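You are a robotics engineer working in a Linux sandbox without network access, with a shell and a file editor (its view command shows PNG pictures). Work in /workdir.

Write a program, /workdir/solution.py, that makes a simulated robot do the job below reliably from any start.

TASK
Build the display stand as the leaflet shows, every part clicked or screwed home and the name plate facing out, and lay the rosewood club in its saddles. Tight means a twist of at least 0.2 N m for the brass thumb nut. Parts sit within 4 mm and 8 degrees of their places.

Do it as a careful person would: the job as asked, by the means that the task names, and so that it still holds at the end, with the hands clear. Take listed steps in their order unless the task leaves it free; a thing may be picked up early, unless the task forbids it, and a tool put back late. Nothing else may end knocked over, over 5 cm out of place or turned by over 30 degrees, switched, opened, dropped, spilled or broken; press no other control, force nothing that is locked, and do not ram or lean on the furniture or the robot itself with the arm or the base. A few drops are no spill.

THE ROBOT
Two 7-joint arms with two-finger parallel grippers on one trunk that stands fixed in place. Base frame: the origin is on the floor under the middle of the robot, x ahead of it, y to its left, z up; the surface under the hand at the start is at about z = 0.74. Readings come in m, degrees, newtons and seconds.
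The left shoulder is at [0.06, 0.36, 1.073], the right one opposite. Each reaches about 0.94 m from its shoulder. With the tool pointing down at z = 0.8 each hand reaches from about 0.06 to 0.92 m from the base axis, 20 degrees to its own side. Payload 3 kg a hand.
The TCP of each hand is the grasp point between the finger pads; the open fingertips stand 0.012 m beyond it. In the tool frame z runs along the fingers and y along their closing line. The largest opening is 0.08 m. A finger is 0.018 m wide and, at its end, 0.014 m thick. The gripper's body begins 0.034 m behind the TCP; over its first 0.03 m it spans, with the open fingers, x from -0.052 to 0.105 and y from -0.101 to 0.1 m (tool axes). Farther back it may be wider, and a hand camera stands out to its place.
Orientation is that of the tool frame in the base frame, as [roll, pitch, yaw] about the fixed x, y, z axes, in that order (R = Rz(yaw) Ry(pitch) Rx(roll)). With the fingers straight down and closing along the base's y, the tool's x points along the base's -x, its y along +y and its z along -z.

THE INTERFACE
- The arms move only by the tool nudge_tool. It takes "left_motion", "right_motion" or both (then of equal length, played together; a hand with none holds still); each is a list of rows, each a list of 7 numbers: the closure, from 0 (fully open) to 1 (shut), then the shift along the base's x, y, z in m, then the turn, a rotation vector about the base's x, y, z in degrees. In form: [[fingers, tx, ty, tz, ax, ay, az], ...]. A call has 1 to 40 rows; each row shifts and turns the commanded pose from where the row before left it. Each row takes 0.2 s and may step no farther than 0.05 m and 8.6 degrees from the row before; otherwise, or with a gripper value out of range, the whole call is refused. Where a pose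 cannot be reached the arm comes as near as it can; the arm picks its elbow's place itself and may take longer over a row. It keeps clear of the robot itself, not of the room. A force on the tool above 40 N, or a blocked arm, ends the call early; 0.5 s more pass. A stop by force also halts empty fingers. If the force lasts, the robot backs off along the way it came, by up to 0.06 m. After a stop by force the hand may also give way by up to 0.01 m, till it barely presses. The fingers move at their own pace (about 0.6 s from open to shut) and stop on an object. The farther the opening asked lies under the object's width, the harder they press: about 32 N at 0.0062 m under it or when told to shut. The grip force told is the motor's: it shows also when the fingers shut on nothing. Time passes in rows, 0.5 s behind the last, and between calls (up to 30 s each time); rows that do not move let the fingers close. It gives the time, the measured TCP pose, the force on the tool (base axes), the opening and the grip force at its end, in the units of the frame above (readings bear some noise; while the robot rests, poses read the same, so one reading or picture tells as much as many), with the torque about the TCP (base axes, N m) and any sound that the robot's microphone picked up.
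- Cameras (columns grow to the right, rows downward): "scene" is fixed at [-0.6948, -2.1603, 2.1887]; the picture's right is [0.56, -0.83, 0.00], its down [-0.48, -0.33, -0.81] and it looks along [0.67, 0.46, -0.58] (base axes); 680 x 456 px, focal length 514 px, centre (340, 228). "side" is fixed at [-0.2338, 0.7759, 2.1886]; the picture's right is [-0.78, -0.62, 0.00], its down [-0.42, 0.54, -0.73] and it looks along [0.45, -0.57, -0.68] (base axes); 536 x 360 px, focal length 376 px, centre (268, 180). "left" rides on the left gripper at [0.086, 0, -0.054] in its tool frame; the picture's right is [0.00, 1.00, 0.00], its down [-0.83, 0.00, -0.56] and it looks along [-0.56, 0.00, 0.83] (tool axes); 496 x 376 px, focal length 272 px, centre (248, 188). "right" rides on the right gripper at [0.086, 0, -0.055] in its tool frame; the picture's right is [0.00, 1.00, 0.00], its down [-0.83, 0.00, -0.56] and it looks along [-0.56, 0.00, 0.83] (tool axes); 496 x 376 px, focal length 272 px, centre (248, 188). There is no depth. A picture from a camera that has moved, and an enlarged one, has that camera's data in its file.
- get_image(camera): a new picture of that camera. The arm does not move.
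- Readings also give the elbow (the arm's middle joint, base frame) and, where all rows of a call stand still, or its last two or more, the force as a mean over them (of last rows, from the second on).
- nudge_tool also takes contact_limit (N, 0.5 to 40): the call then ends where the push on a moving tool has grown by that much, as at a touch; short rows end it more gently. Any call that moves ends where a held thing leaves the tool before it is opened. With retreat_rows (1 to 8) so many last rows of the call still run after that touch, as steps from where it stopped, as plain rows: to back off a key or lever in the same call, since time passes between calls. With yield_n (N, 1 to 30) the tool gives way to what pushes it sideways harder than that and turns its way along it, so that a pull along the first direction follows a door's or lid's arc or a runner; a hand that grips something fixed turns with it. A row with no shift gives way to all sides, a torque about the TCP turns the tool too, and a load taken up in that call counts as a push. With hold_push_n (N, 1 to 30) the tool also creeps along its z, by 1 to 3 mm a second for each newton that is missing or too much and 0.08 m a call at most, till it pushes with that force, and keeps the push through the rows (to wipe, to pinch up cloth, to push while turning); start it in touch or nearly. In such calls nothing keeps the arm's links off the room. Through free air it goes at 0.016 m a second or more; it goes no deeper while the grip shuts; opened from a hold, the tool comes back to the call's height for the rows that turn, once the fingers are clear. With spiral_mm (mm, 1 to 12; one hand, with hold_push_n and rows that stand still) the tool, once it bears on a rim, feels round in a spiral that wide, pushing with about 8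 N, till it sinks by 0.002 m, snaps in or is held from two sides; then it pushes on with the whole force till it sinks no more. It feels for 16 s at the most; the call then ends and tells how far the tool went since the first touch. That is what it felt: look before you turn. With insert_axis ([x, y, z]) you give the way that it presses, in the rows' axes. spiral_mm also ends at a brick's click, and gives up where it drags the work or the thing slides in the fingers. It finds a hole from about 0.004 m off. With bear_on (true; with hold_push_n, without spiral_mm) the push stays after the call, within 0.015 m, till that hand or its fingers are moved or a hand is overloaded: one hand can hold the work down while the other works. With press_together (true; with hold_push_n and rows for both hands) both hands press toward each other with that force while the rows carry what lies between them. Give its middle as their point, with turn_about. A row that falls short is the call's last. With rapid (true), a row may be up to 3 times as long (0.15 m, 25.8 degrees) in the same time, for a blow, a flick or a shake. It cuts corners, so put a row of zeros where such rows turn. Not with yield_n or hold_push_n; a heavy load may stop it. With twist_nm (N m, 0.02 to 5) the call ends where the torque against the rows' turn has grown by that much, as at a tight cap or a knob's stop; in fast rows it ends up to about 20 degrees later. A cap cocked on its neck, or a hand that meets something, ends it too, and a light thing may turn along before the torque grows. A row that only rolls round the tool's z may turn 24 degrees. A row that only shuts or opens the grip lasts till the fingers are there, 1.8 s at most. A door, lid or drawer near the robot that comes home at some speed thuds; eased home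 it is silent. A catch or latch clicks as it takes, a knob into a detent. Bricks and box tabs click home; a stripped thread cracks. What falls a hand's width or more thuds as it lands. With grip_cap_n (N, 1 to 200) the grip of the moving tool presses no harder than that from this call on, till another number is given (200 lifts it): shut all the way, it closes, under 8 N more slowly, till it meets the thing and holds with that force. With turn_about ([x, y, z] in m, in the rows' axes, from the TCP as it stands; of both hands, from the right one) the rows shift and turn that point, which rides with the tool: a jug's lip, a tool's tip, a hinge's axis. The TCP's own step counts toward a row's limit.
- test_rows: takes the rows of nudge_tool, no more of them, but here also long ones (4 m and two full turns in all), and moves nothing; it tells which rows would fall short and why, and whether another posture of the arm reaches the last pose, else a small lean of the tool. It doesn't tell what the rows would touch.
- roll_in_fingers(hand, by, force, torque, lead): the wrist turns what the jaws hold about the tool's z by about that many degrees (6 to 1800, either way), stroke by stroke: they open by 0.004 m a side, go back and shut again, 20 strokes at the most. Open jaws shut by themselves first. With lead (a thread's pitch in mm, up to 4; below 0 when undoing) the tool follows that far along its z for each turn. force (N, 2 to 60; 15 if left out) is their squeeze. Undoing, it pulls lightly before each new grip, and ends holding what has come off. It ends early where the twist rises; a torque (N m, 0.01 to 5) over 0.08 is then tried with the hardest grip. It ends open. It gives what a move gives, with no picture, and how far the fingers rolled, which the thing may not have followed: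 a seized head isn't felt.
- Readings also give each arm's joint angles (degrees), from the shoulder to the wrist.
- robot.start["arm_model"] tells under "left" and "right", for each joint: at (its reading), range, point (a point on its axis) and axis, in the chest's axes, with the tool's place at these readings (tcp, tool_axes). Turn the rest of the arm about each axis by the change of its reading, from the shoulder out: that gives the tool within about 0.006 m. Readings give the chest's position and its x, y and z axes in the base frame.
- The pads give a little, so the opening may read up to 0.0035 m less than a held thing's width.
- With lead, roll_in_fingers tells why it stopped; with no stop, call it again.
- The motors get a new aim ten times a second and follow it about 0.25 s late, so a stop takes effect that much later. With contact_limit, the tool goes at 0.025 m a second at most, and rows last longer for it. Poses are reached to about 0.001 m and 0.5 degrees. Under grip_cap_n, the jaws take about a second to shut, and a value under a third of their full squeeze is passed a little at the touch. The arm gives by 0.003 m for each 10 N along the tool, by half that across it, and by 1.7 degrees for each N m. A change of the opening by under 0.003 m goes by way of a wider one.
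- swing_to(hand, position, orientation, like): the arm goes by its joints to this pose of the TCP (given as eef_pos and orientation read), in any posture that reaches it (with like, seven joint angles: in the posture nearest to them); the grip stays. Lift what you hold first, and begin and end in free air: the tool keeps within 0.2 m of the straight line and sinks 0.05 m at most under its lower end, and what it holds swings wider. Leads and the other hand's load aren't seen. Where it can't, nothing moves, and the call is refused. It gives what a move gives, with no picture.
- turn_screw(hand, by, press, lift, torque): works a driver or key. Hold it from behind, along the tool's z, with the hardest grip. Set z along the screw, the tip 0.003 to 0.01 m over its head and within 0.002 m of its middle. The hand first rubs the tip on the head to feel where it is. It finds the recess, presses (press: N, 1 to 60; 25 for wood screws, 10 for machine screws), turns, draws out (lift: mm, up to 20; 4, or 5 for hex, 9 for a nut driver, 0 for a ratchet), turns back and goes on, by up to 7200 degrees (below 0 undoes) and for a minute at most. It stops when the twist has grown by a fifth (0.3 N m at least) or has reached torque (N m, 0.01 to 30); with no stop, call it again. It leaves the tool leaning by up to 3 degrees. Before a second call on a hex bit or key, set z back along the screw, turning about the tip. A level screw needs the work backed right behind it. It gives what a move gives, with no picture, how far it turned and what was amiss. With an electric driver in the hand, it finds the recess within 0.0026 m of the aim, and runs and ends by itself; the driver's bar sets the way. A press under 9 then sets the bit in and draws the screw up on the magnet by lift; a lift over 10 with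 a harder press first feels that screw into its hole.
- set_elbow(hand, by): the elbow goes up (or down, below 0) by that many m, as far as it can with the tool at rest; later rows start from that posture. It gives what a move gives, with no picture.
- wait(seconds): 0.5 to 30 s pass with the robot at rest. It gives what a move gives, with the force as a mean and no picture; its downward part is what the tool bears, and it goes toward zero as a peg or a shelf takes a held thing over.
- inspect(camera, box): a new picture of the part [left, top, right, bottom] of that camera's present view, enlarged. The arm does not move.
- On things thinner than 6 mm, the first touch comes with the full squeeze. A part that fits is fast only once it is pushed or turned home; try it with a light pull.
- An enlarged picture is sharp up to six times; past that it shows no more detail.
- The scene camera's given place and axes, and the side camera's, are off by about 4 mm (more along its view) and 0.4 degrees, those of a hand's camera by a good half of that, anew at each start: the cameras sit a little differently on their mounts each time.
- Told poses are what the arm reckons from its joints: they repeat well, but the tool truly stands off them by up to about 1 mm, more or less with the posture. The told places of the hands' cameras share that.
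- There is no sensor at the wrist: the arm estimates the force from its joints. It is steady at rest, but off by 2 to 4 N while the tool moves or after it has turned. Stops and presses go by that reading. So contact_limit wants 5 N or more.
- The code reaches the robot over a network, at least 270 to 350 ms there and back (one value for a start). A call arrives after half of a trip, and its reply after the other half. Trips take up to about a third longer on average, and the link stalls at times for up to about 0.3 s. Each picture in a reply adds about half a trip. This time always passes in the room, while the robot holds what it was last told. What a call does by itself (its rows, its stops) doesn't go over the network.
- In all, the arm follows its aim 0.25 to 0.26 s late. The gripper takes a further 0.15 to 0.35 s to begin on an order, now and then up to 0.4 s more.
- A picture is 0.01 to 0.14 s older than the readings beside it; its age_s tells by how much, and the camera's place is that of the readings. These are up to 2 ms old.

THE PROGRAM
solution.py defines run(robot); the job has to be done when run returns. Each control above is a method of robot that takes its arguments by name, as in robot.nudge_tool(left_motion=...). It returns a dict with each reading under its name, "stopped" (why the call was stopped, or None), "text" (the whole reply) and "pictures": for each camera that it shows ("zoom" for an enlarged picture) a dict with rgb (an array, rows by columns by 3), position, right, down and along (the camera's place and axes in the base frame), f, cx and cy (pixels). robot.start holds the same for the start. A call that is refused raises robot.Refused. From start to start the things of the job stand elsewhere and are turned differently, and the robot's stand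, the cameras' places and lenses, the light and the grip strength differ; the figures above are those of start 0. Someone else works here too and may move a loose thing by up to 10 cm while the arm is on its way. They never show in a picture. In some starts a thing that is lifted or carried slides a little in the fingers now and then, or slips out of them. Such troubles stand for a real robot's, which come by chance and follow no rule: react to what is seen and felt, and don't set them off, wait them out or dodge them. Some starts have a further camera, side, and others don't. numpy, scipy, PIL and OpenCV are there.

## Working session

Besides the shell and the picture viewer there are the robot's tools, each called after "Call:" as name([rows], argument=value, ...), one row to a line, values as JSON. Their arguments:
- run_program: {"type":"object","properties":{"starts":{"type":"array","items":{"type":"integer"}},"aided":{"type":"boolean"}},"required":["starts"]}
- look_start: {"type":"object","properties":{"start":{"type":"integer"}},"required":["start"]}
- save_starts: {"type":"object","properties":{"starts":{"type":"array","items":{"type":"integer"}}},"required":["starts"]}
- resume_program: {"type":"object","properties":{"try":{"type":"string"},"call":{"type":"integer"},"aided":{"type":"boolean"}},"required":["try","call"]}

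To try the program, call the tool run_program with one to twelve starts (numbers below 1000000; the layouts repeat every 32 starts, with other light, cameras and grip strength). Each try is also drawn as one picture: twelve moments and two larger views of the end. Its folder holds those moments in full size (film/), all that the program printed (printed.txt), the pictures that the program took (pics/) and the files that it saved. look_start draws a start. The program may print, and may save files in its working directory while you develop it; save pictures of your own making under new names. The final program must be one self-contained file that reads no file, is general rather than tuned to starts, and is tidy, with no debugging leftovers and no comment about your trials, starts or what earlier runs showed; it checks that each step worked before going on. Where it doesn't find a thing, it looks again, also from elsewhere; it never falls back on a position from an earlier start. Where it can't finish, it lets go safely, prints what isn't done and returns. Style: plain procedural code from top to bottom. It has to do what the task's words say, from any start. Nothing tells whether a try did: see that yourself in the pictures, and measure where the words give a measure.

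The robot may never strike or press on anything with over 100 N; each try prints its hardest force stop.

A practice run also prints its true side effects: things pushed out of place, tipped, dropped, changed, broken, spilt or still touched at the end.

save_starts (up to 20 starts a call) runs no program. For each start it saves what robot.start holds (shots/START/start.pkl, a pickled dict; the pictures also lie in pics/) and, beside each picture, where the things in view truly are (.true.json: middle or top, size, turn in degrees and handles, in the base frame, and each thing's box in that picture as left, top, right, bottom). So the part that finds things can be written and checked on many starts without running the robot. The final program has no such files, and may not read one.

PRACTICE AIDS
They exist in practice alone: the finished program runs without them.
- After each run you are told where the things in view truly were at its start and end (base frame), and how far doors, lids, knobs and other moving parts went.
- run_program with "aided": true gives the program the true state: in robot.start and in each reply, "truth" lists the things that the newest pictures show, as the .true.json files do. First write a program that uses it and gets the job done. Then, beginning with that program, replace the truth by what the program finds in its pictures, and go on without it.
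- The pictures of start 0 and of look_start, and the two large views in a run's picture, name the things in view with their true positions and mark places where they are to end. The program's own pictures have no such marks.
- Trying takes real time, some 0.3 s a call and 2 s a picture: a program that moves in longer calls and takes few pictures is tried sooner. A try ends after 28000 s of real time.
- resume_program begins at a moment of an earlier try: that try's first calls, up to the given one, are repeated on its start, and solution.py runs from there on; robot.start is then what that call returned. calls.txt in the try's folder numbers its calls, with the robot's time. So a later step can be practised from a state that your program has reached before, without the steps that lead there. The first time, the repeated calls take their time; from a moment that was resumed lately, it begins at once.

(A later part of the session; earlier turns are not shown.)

View /workdir/m.png

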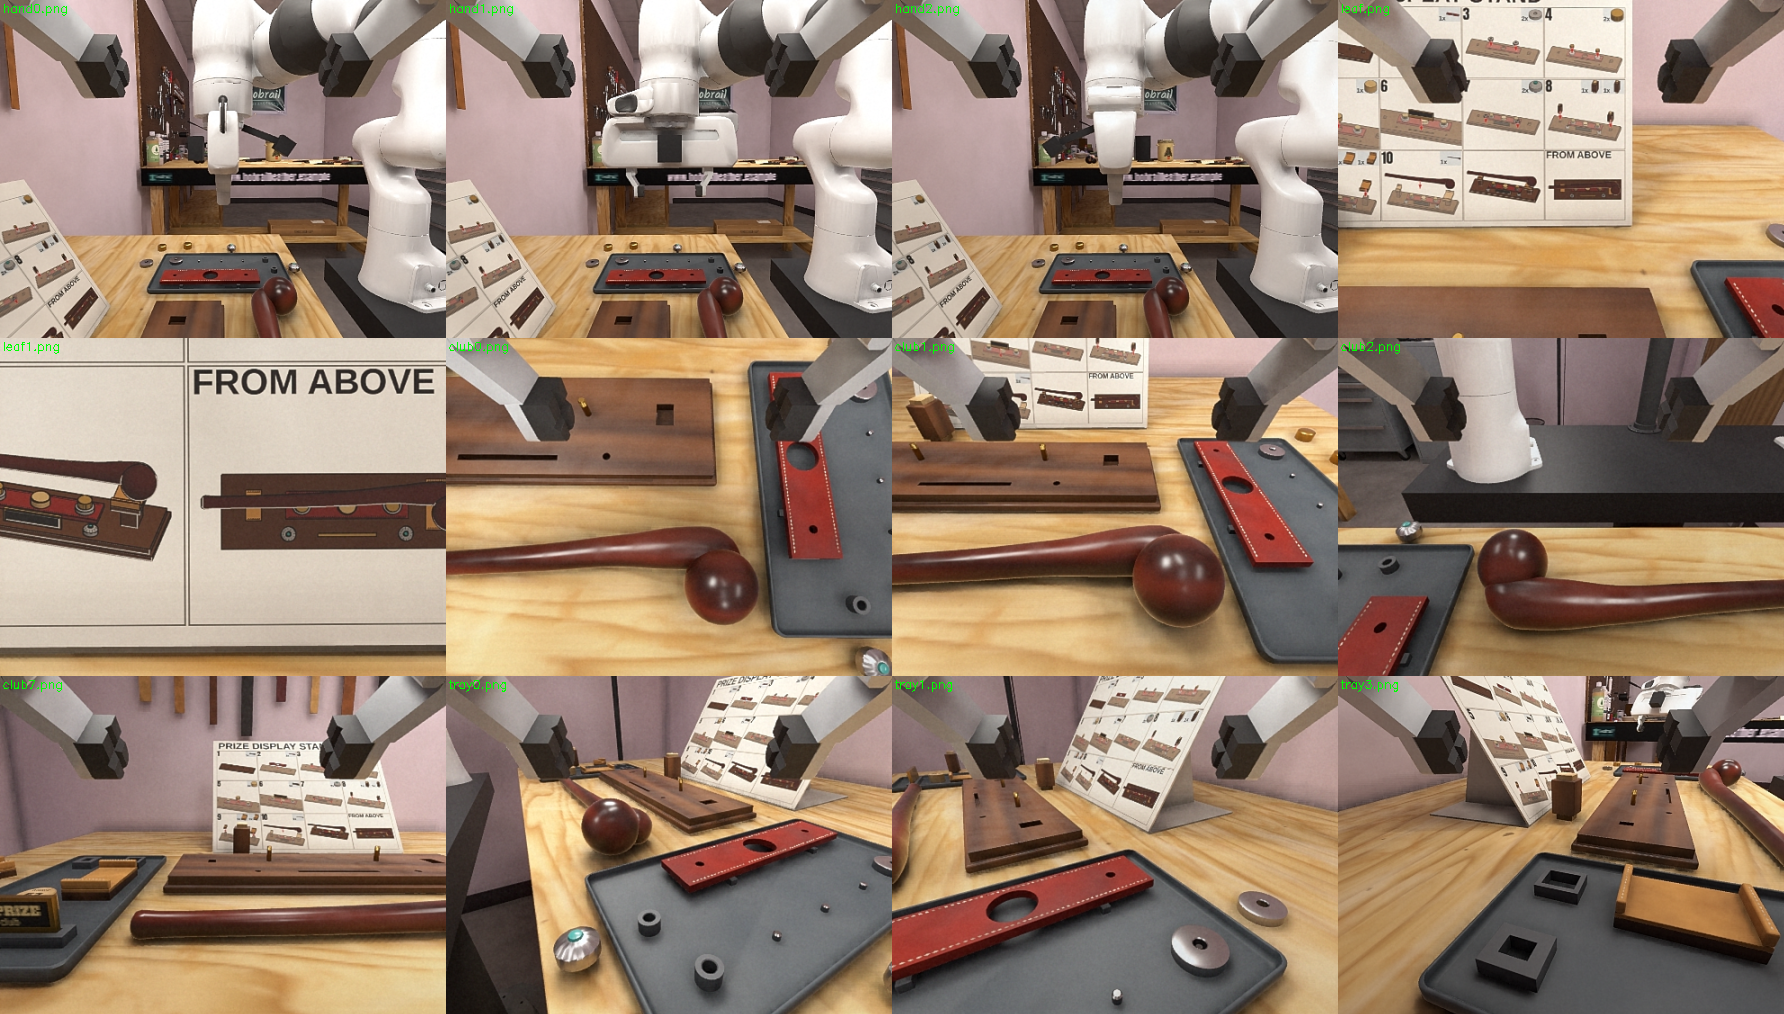

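```bash
cd /workdir && ls && cat lib0.py && cat geo.py && cat vis.py
```

```text
ba.py
cal31_left.npy
cal31_right.npy
dev.py
dims.py
fing.py
fing2.py
fingfit.pkl
fingpts.pkl
geo.py
lib0.py
m.png
m2.png
m3.png
map0.png
map1.png
maps.py
mont.py
pics
runs
shots
solution.py
start0
tab.py
vis.py
import numpy as np, cv2, pickle, time
from scipy.spatial.transform import Rotation as Rot
S={}
def note(r):
    S['r']=r
    return r
def pose(h):
    r=S['r']
    return np.array(r[h+'_eef_pos']), Rot.from_euler('xyz',r[h+'_orientation'],degrees=True)
def down(yaw=0,pitch=0):
    return Rot.from_euler('z',yaw,degrees=True)*Rot.from_euler('y',-pitch,degrees=True)*Rot.from_euler('xyz',[180,0,180],degrees=True)
def move(robot,h,p,R=None,g=0,step=0.04,**kw):
    p0,R0=pose(h)
    if R is None: R=R0
    d=np.array(p)-p0; rv=(R*R0.inv()).as_rotvec(degrees=True)
    n=int(max(1,np.ceil(np.linalg.norm(d)/step),np.ceil(np.linalg.norm(rv)/8)))
    rows=[[g,*(d/n),*(rv/n)] for _ in range(n)]
    rows=[[float(x) for x in r] for r in rows]
    r=note(robot.nudge_tool(**{h+'_motion':rows},**kw))
    return r
def save(name,pic):
    cv2.imwrite(name+'.png',pic['rgb'][:,:,::-1])
    pickle.dump(pic,open(name+'.pkl','wb'))
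def proj(pic,P):
    d=np.asarray(P,float)-np.array(pic['position'])
    z=d@np.array(pic['along'])
    return np.stack([pic['cx']+pic['f']*(d@np.array(pic['right']))/z,pic['cy']+pic['f']*(d@np.array(pic['down']))/z],-1)
def campic(h):
    p,R=pose(h); M=R.as_matrix()
    return dict(position=p+M@[0.086,0,-0.0545],right=M@[0,1,0],down=M@[-0.826,0,-0.5635],along=M@[-0.5635,0,0.826],f=271.5,cx=248,cy=188)
def zoom(robot,h,P,size,name):
    c=campic(h); u,v=proj(c,P); z=(np.array(P)-c['position'])@c['along']
    w=max(size/z*271.5/2,41.4); hh=w*376/496
    u=np.clip(u,w,496-w); v=np.clip(v,hh,376-hh)
    r=robot.inspect(camera=h,box=[int(u-w),int(v-hh),int(u+w),int(v+hh)])
    save(name,r['pictures']['zoom']); return r
def lookat(robot,h,P,dist,yaw,pitch,off=15):
    # tool pitch; the target appears off degrees above picture centre (toward tool z)
    R=down(yaw,pitch); M=R.as_matrix()
    a=np.radians(34.3-off)
    ray=M@[-np.sin(a),0,np.cos(a)]
    p=np.array(P)-ray*dist-M@[0.086,0,-0.0545]
    return move(robot,h,p,R)
def snap(robot,h,name,box=None):
    r=robot.get_image(camera=h) if box is None else robot.inspect(camera=h,box=box)
    pic=list(r['pictures'].values())[0]
    p,R=pose(h); pic['tcp']=p; pic['R']=R.as_matrix(); pic['gap']=S['r'][h+'_finger_gap']; pic['q']=S['r'][h+'_joint angles']
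    save(name,pic)
    return r
def zsnap(robot,h,P,size,name):
    c=campic(h); u,v=proj(c,P); z=(np.array(P)-c['position'])@c['along']
    w=min(max(size/z*271.5/2,41.4),247); hh=w*376/496
    u=np.clip(u,w,496-w); v=np.clip(v,hh,376-hh)
    return snap(robot,h,name,[int(u-w),int(v-hh),int(u+w),int(v+hh)])
def show(h,tag=''):
    r=S['r']; print(tag,r['time_s'],r[h+'_eef_pos'],r[h+'_orientation'],'F',r[h+'_ft_force'],'T',r[h+'_wrist_torque'],r[h+'_finger_gap'],r[h+'_grasp_force'],r[h+'_joint angles'],r['stopped'])
import cv2
import numpy as np
from scipy.spatial.transform import Rotation

MM = 0.001
UP = np.array([0.0, 0.0, 1.0])


# ---------------------------------------------------------------- frames

def frame(position=(0, 0, 0), rotation=np.eye(3)):
    pose = np.eye(4)
    pose[:3, :3], pose[:3, 3] = rotation, position
    return pose


def turn(axis, degrees):
    return Rotation.from_euler(axis, degrees, degrees=True).as_matrix()


def carry_points(pose, points):
    return np.asarray(points) @ pose[:3, :3].T + pose[:3, 3]


def shifted(pose, offset):
    return frame(pose[:3, 3] + offset, pose[:3, :3])


def unit(vectors):
    return vectors / (np.linalg.norm(vectors, axis=-1, keepdims=True) + 1e-12)


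def heading(vector):
    return np.degrees(np.arctan2(vector[1], vector[0]))


def wrap(degrees, period=360):
    return (degrees + period / 2) % period - period / 2


def lean(pose):
    return np.degrees(np.arccos(np.clip(pose[2, 2], -1, 1)))


# ---------------------------------------------------------------- shapes, given in mm
# An edge point is a row of: place, tangent, the normals of its two faces, radius of its rounding.
# A solid is a row of: centre, half sizes, radius of its upright corners.

def line(start, end, face_a, face_b, rounding=0.0, spacing=1.5):
    start, end = np.array(start, float), np.array(end, float)
    length = np.linalg.norm(end - start)
    count = int(np.clip(length / spacing, 3, 14 + length / 12))
    share = 0.5 + (np.arange(count) - (count - 1) / 2) / count * (1 - min(0.25, 1.5 / length))
    rest = np.r_[unit(end - start), face_a, face_b, rounding * MM]
    return np.c_[(start + share[:, None] * (end - start)) * MM, np.tile(rest, (count, 1))]


def rim(x, y, z, width, depth, up=1, side=1, rounding=0.0):
    """A level rectangle between a face that looks up or down and walls that look outward (side 1) or hide (0)."""
    corners = [(x + a * (width / 2 - rounding), y + b * (depth / 2 - rounding), z - up * rounding)
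               for a, b in ((-1, -1), (1, -1), (1, 1), (-1, 1))]
    walls = [(0, -side, 0), (side, 0, 0), (0, side, 0), (-side, 0, 0)]
    return np.vstack([line(corners[i], corners[(i + 1) % 4], (0, 0, up), walls[i], rounding) for i in range(4)])


def posts(x, y, low, high, width, depth, rounding=0.0):
    """The four upright edges of a block; with a rounding of half its width, the outline of a cylinder."""
    spots = [(a, b, x + a * (width / 2 - rounding), y + b * (depth / 2 - rounding)) for a in (-1, 1) for b in (-1, 1)]
    return np.vstack([line((u, v, low), (u, v, high), (a, 0, 0), (0, b, 0), rounding) for a, b, u, v in spots])


def ring(x, y, z, radius, up=1, side=1):
    angles = np.linspace(0, 2 * np.pi, int(16 + 2.4 * radius), endpoint=False)
    cos, sin, nil = np.cos(angles), np.sin(angles), np.zeros_like(angles)
    places = np.c_[x + radius * cos, y + radius * sin, z + nil] * MM
    return np.c_[places, -sin, cos, nil, nil, nil, up + nil, side * cos, side * sin, nil, nil]


def block(x, y, low, high, width, depth, corner=0.0):
    return np.array([x, y, (low + high) / 2, width / 2, depth / 2, (high - low) / 2, corner]) * MM


def drum(x, y, low, high, radius):
    return block(x, y, low, high, 2 * radius, 2 * radius, radius)


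def distance_to(solids, points):
    """The signed distance from each point to the nearest of the solids."""
    gaps = np.abs(points[..., None, :] - solids[:, :3]) - solids[:, 3:6]
    flat = gaps[..., :2] + solids[:, 6:]
    across = np.linalg.norm(np.maximum(flat, 0), axis=-1) + np.minimum(flat.max(-1), 0) - solids[:, 6]
    outside = np.hypot(np.maximum(across, 0), np.maximum(gaps[..., 2], 0))
    return (outside + np.minimum(np.maximum(across, gaps[..., 2]), 0)).min(-1)


def shape(edges, solids, **facts):
    return dict(edges=np.vstack(edges), solids=np.array(solids), **facts)
from geo import *
from scipy.optimize import least_squares
def project(view, points):
    seen = (np.asarray(points) - view['pose'][:3, 3]) @ view['pose'][:3, :3]
    return view['centre'] + view['f'] * seen[..., :2] / np.maximum(seen[..., 2:], 1e-3)
def outline(model,pose,view):
    eye=carry_points(np.linalg.inv(pose),view['pose'][:3,3])
    e=model['edges']; ray=unit(eye-e[:,:3])
    a,b=(e[:,6:9]*ray).sum(1),(e[:,9:12]*ray).sum(1)
    rounded=e[:,12]>0
    keep=np.where(rounded,a*b<0,np.maximum(a,b)>0.1)
    out=unit(np.cross(e[:,3:6],ray)); out*=np.sign((out*(e[:,6:9]+e[:,9:12])).sum(1))[:,None]
    P=e[:,:3]+out*e[:,12:]
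    steps=np.geomspace(0.0015,0.08,14)
    d=distance_to(model['solids'],P[:,None]+ray[:,None]*steps[:,None])
    keep&=d.min(1)>-0.0003
    return P,e[:,3:6],keep
def edge_search(view,P,T,k):
    uv=project(view,P); t=unit(project(view,P+1e-4*T)-uv)
    n=np.c_[-t[:,1],t[:,0]]
    s=np.arange(-k-1,k+1.01,0.5)
    prof=0
    for a in(-1.5,0,1.5):
        q=(uv[:,None]+s[None,:,None]*n[:,None]+a*t[:,None]-0.5).astype(np.float32)
        prof=prof+cv2.remap(view['image'],q[...,0],q[...,1],cv2.INTER_LINEAR,borderMode=cv2.BORDER_REPLICATE)/3
    g=np.linalg.norm(prof[:,2:]-prof[:,:-2],axis=2); s=s[1:-1]
    pk=(g[:,1:-1]>=g[:,2:])&(g[:,1:-1]>=g[:,:-2])
    sc=np.where(pk,np.sqrt(g[:,1:-1]),0)*np.exp(-0.5*(s[1:-1]/(0.7*k))**2)
    i=sc.argmax(1)+1; r=np.arange(len(P))
    a,b,c=g[r,i-1],g[r,i],g[r,i+1]
    d=s[i]+0.5*np.clip(0.5*(a-c)/np.minimum(a-2*b+c,-1e-6),-1,1)
    H,W=view['image'].shape[:2]
    ok=(uv[:,0]>k+2)&(uv[:,0]<W-k-2)&(uv[:,1]>k+2)&(uv[:,1]<H-k-2)&(b>4)&(sc.max(1)>0)
    return uv+d[:,None]*n,n,ok,b
def draw(view,model,pose,sc=1.5,im=None,col=(0,255,0)):
    if im is None: im=cv2.resize(view['rgb'][:,:,::-1],None,fx=sc,fy=sc,interpolation=cv2.INTER_CUBIC)
    P,T,keep=outline(model,pose,view)
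    for u in project(view,carry_points(pose,P[keep])):
        if abs(u).max()<5000: cv2.circle(im,(int((u[0]*sc-.5)*16),int((u[1]*sc-.5)*16)),14,col,-1,cv2.LINE_AA,4)
    return im
```

```bash
cd /workdir && cat dev.py && cat dims.py && cat fing2.py && cat maps.py && cat mont.py
```

```text
import numpy as np, cv2, pickle, glob, json
from scipy.spatial.transform import Rotation as Rot
def load(f): return pickle.load(open(f if f.endswith('.pkl') else f+'.pkl','rb'))
def axes(pic): return np.array([pic['right'],pic['down'],pic['along']],float)
def proj(pic,P):
    d=(np.asarray(P,float)-np.array(pic['position']))@axes(pic).T
    return np.stack([pic['cx']+pic['f']*d[...,0]/d[...,2],pic['cy']+pic['f']*d[...,1]/d[...,2]],-1)
def ortho(pic,o,ex,ey,w,h,res):
    # picture of plane: o centre, ex picture right, ey picture up
    u=(np.arange(int(w/res))-int(w/res)/2+.5)*res; v=-(np.arange(int(h/res))-int(h/res)/2+.5)*res
    P=np.asarray(o)+u[None,:,None]*np.asarray(ex)+v[:,None,None]*np.asarray(ey)
    uv=(proj(pic,P)-0.5).astype(np.float32)
    return cv2.remap(np.ascontiguousarray(pic['rgb'][:,:,::-1]),uv[...,0],uv[...,1],cv2.INTER_CUBIC)
def grid(im,res,step=0.01):
    H,W=im.shape[:2]; im=im.copy(); o=im.copy()
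    for k in range(-100,101):
        x=int(W/2+k*step/res); y=int(H/2-k*step/res)
        c=(0,255,0) if k%5==0 else (255,255,0)
        cv2.line(o,(x,0),(x,H),c,1); cv2.line(o,(0,y),(W,y),c,1)
    return cv2.addWeighted(im,0.8,o,0.2,0)
from vis import *
from dev import load
import pickle,sys
F,H=pickle.load(open('fingfit.pkl','rb'))
def mkview(pic,h):
    A=np.array([pic['right'],pic['down'],pic['along']]); c=H[h][1]
    B=Rotation.from_rotvec(c[3:6]).as_matrix()@A
    return dict(pose=frame(np.array(pic['position'])+c[:3]@A,B.T),f=pic['f'],centre=np.array([pic['cx'],pic['cy']]),rgb=pic['rgb'],image=cv2.GaussianBlur(pic['rgb'].astype(np.float32),(0,0),0.8))
def pillar(w,d,tw,td,z0,z1,z2,z3,ch,rr):
    return shape([rim(0,0,z3,tw-2*ch,td-2*ch),rim(0,0,z2,tw,td),posts(0,0,z1+.5,z2,tw,td),rim(0,0,z1,tw,td,0),rim(0,0,z1,w,d,1,1,rr),posts(0,0,z0+2,z1-2,w,d,rr),rim(0,0,z0,w,d,-1,1,rr),posts(0,0,1,z0,tw-0.0,td)],
       [block(0,0,z0+.5,z1-.5,w-1,d-1,rr),block(0,0,0,z2,tw,td)])
def saddle(w,d,z0,z1,z2,lip,rr,bw,bd):
    y=d/2-lip/2
    return shape([rim(0,0,z0,bw,bd,0),posts(0,0,0,z0,bw,bd),rim(0,0,0,bw,bd,-1),rim(0,0,z1,w,d,1,1,1)]+[e for s in(-1,1) for e in(rim(0,s*y,z2,w,lip,1,1,rr),posts(0,s*y,z1+1,z2-1,w,lip,rr))],
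       [block(0,0,0,z1-.5,w-.6,d-.6),block(0,y,z1,z2-.6,w-.6,lip-.6),block(0,-y,z1,z2-.6,w-.6,lip-.6)])
def washer(r,h,ri,h2): return shape([ring(0,0,h,r),ring(0,0,h2,ri,1,0),ring(0,0,0,r,-1),posts(0,0,0,h,2*r,2*r,r)],[drum(0,0,0,h,r)])
def nut(r,h,rt): return shape([ring(0,0,h,rt),ring(0,0,0,r,-1),posts(0,0,0,h-1,2*r,2*r,r)],[drum(0,0,0,h-1,r-.2)])
def token(r,h,h2,rt): return shape([ring(0,0,h,rt),ring(0,0,h2,r),ring(0,0,1,r,-1),posts(0,0,1,h2,2*r,2*r,r)],[drum(0,0,0,h2,r)])
def concho(r,z0,z1,rs,zs): return shape([ring(0,0,z1,r),ring(0,0,z0,r,-1),posts(0,0,z0,z1,2*r,2*r,r),ring(0,0,zs,rs)],[drum(0,0,z0,z1,r),drum(0,0,z1,z1+3,10),drum(0,0,z1,zs,5)])
def panel(w,d,h,x,r,R): return shape([rim(0,0,h,w,d),rim(0,0,0,w,d,-1),ring(x,0,h,r,1,0),ring(-x,0,h,r,1,0),ring(0,0,h,R,1,0)],[block(0,0,0,h,w,d)])
def plate(w,d,h): return shape([rim(0,0,h,w,d),posts(0,0,12,h,w,d)],[block(0,0,0,h,w,d)])
M={'slim pillar':(pillar,[24,30,12,18,12,67,73,74,1,1.5]),'stout pillar':(pillar,[32,40,20,28,12,67,73,74,1,1.5]),'small saddle':(saddle,[30,58,10,13,25,7,2,30,58]),'large saddle':(saddle,[56,96,10,13,25,7,2,56,96]),
'silver washer':(washer,[18,8,4.9,9]),'brass thumb nut':(nut,[13.5,14,13.5]),'wooden token':(token,[18,22,21,17]),'silver concho':(concho,[14,9,18,4.7,25]),'red leather panel':(panel,[230,50,7,85,4.4,18.5]),'name plate':(plate,[110,6,40])}
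np.set_printoptions(suppress=True,linewidth=200)
ims=[]
for n,(fn,d0) in M.items():
    if len(sys.argv)>1 and not any(a in n for a in sys.argv[1:]): continue
    T=pickle.load(open('runs/007_start31/T.pkl','rb'))
    th=[t for t in T if t['name']==n][0]; h='left' if th['centre'][1]>0 else 'right'
    views=[mkview(load(f"runs/007_start31/{n.replace(' ','_')}_{j}"),h) for j in range(4 if n=='stout pillar' else 5)]
    if 'concho' in n:
        th=dict(centre=[0.413,-0.395,0.753],yaw=0,foot_top_z=[.74]); views=[mkview(load(f"runs/005_start0/silver_concho8_{j}"),h) for j in(0,1)]
        H[h][1][:]=0; views=[mkview(load(f"runs/005_start0/silver_concho8_{j}"),h) for j in(0,1)]
    x0=np.r_[np.array(th['centre'][:2])*1e3,th['foot_top_z'][0]*1e3,th['yaw'],d0,np.zeros(2*len(views))]; x=x0.copy(); nd=len(d0)
    def ps(x,j): return frame(x[:3]*MM+views[j]['pose'][:3,:2]@x[4+nd+2*j:6+nd+2*j]*MM,turn('z',x[3]))
    for it,kmm in enumerate((3,3,2,1.5,1,.7,.5)):
        m=fn(*x[4:4+nd]); obs=[]
        for j,v in enumerate(views):
            p=ps(x,j);P,Tg,keep=outline(m,p,v); sc=v['f']/np.linalg.norm(v['pose'][:3,3]-p[:3,3])*MM
            u,nn,ok,b=edge_search(v,carry_points(p,P),Tg@p[:3,:3].T,max(2,round(kmm*sc))); ok&=keep
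            obs.append((u[ok],nn[ok],ok,sc))
        def res(x):
            m2=fn(*x[4:4+nd]); r=[]
            if len(m2['edges'])!=len(m['edges']): m2=m
            for j,(v,(u,nn,ok,sc)) in enumerate(zip(views,obs)):
                p=ps(x,j);P,_,_=outline(dict(m2,solids=m2['solids'][:1]),p,v)
                r.append(((project(v,carry_points(p,P[ok]))-u)*nn).sum(1)/sc)
            r=np.concatenate(r); s=0.25*kmm
            r=np.sign(r)*s*np.sqrt(np.log1p((r/s)**2))
            return np.r_[r,(x[:4]-x0[:4])*[.01,.01,3 if 'panel' not in n else .01,.01],(x[4:4+nd]-d0)*(10 if it<2 else .15),x[4+nd:]*(.3 if 'concho' in n else 1)]
        x=least_squares(res,x,max_nfev=5,diff_step=1e-6).x
    print(n,(x[:4]-x0[:4]).round(2),x[4:4+nd].round(2),x[4+nd:].round(1))
    for j in ((0,1,0) if 'concho' in n else (1,2,len(views)-1)): ims.append(draw(views[j],fn(*x[4:4+nd]),ps(x,j),1.2))
cv2.imwrite('m.png',np.vstack([np.hstack(ims[i:i+3]) for i in range(0,len(ims),3)]))
from ba import *
np.set_printoptions(suppress=True,linewidth=200)
NOM=dict(position=np.array([0.0857,0,-0.0548]),right=np.array([0,1.,0]),down=np.array([-0.8269,0,-0.5623]),along=np.array([-0.5623,0,0.8269]))
def plinth(d):
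    return np.vstack([rect(-.175,.012,0,.0128,.0188),rect(.175,.012,0,.0208,.0288),circ(.11,-.042,0,.0044),circ(-.11,-.042,0,.0044),rect(0,-.044,0,.1112,.0072,20,3),circ(.085,.012,d[0],d[1]),circ(-.085,.012,d[0],d[1])])
X=pickle.load(open('fingpts.pkl','rb'))
keys='ABCDEFGH'
X0=np.array([X[k] for k in keys]+[[0.0085,0.0085,0.0107],[-0.0083,0.0070,-0.0053]])
segs=[(0,1),(2,3),(4,8),(5,9),(6,7)]
def fingers(X,gap):
    E=np.vstack([line(X[a],X[b],12) for a,b in segs]); E[:,1]+=gap/2
    return np.vstack([E,E*[1,-1,1,1,-1,1]])
pics={};fp={}
for h in('right','left'):
    pics[h]=[(k,load(f'runs/006_start31/{h}{k:02d}{c}')) for k in range(11) for c in 'abc']
    for k,p in pics[h]:
        R=p['R'];p['position']=p['tcp']+R@NOM['position']
        for a in('right','down','along'): p[a]=R@NOM[a]
    fp[h]=[load(f'runs/006_start31/f{h}{g}_{s}') for g in(0,0.4,0.8) for s in(-1,1)]
    for p in fp[h]: p.update(NOM)
def unpack(x):
    return x[:2],x[2:32].reshape(10,3),{h:(y[:4],y[4:10],y[10:].reshape(11,6)) for h,y in zip(('right','left'),x[32:].reshape(2,-1))}
x=np.r_[.024,.003,X0.ravel(),0.5203,-0.048,0.764,-np.pi/2,.0005,.0027,.0038,.002,.002,0,np.zeros(66),0.5209,-0.0475,0.764,-np.pi/2,.0005,.0002,.003,.003,0,-.004,np.zeros(66)]
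for it,kk in enumerate((8,5,3,2,2)):
    d,F,H=unpack(x); obs=[]
    for h in H:
        p,c,e=H[h];P,T=place(plinth(d),p)
        for k,pic in pics[h]:
            q=fixcam(pic,c+e[k]); o=findedges(q,P,T,kk*(1 if pic['f']<300 else 1.5)); pic['img']=q['img']
            ok=o[2]&((o[0][:,1]-pic['cy'])/pic['f']<0.25); obs.append((h,k,pic,o[0][ok],o[1][ok],ok))
        for pic in fp[h]:
            E=fingers(F,pic['gap']); q=fixcam(pic,c); o=findedges(q,E[:,:3],E[:,3:],kk*2); ok=o[2]; obs.append((h,-1,pic,o[0][ok],o[1][ok],ok))
    def res(x,full=False):
        d,F,H=unpack(x); r=[]; PP={h:place(plinth(d),H[h][0])[0] for h in H}
        for h,k,pic,u,n,ok in obs:
            p,c,e=H[h]
            if k>=0: r.append(((proj(fixcam(pic,c+e[k]),PP[h][ok])-u)*n).sum(1))
            else: r.append(((proj(fixcam(pic,c),fingers(F,pic['gap'])[ok,:3])-u)*n).sum(1)*0.5)
        if full: return r
        r=np.concatenate(r); s=0.15*kk
        r=np.sign(r)*s*np.sqrt(np.log1p((r/s)**2))
        return np.concatenate([r,(F-X0).ravel()*100]+[(H[h][2]/[2e-4,2e-4,2e-4,.5e-3,.5e-3,.5e-3]).ravel()*(10 if it<2 else 1) for h in H])
    x=least_squares(res,x,x_scale=1e-3,max_nfev=5).x
d,F,H=unpack(x)
print(d,(F*1e3).round(2))
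for h,(p,c,e) in H.items():
    print(h,'pose',p[:3].round(5),np.degrees(p[3]).round(3),'cam',(c[:3]*1e3).round(2),np.degrees(c[3:]).round(3),(e[:,:3].std(0)*1e3).round(2),np.degrees(e[:,3:].std(0)).round(3))
for o,r in zip(obs,res(x,True)):
    if o[1]<0: print(o[0],o[2]['gap'],len(r),np.median(abs(r)).round(2),r[:len(r)//12*12].reshape(-1,12).mean(1).round(2))
pickle.dump((F,H),open('fingfit.pkl','wb'))
ims=[]
for h in H:
    for pic in fp[h][:3]:
        q=fixcam(pic,H[h][1]); E=fingers(F,pic['gap']); im=cv2.resize(pic['rgb'][:,:,::-1],None,fx=1.3,fy=1.3)
        for u in proj(q,E[:,:3]): cv2.circle(im,(int(u[0]*1.3),int(u[1]*1.3)),1,(0,0,255),-1)
        ims.append(im)
cv2.imwrite('m.png',np.vstack([np.hstack(ims[:3]),np.hstack(ims[3:])]))
import json,pickle,cv2,numpy as np
col={'walnut plinth':(40,70,120),'red leather panel':(0,0,255),'wooden token':(120,200,240),'silver washer':(200,200,200),'name plate':(0,220,255),'rosewood club':(30,30,140),'slim pillar':(255,100,0),'stout pillar':(255,0,200),'brass thumb nut':(0,200,200),'silver concho':(255,255,0),'small saddle':(0,255,0),'large saddle':(0,140,255),'brass tray':(90,90,90),'pillar tray':(90,90,90),'leaflet':(255,255,255)}
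sc=330
ims=[]
for s in range(32):
    T=json.load(open(f'shots/{s}/pics/000_scene.true.json'))['things']
    im=np.zeros((260,480,3),np.uint8)
    px=lambda x,y:(int(240-(y-0.03)*sc),int(260-(x-0.27)*sc))
    for sy in(0.36,-0.36): cv2.circle(im,px(0.06,sy),int(0.80*sc),(70,70,70),1)
    for th in T:
        c=th['centre'];a=np.radians(th['yaw']);e=np.array([np.cos(a),np.sin(a)]);f=np.array([-e[1],e[0]])
        P=[np.array(c[:2])+e*th['size'][0]/2*i+f*th['size'][1]/2*j for i,j in((1,1),(1,-1),(-1,-1),(-1,1))]
        cv2.polylines(im,[np.array([px(*p) for p in P])],True,col[th['name']],2 if th['tilt']>1 else 1)
        if th['tilt']>0: print(s,th['name'],th['centre'],th['tilt'],th['foot_top_z'])
    cv2.putText(im,str(s),(3,14),0,0.5,(255,255,255))
    cv2.rectangle(im,(0,0),(479,259),(60,60,60))
    ims.append(im)
    print(s,[(t['name'][-5:],t['yaw']) for t in T if t['name'] in('name plate','rosewood club','red leather panel','walnut plinth')],[t['centre'] for t in T if t['name']=='walnut plinth'])
for k in range(2):
    cv2.imwrite(f'map{k}.png',np.vstack([np.hstack(ims[16*k+4*i:16*k+4*i+4]) for i in range(4)]))
import sys,cv2,numpy as np
# mont.py out cols scale [rot] files...
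out=sys.argv[1]; cols=int(sys.argv[2]); sc=float(sys.argv[3]); fs=sys.argv[4:]
rot=False
if fs[0]=='rot': rot=True; fs=fs[1:]
ims=[]
for f in fs:
    im=cv2.imread(f)
    if rot: im=im[::-1,::-1].copy()
    im=cv2.resize(im,None,fx=sc,fy=sc,interpolation=cv2.INTER_CUBIC if sc>1 else cv2.INTER_AREA)
    cv2.putText(im,'/'.join(f.split('/')[-3:])[-40:],(2,12),0,0.4,(0,255,0),1)
    ims.append(im)
H=max(i.shape[0] for i in ims);W=max(i.shape[1] for i in ims)
rows=(len(ims)+cols-1)//cols
M=np.zeros((rows*H,cols*W,3),np.uint8)
for k,i in enumerate(ims): M[k//cols*H:k//cols*H+i.shape[0],k%cols*W:k%cols*W+i.shape[1]]=i
cv2.imwrite(out,M)
```

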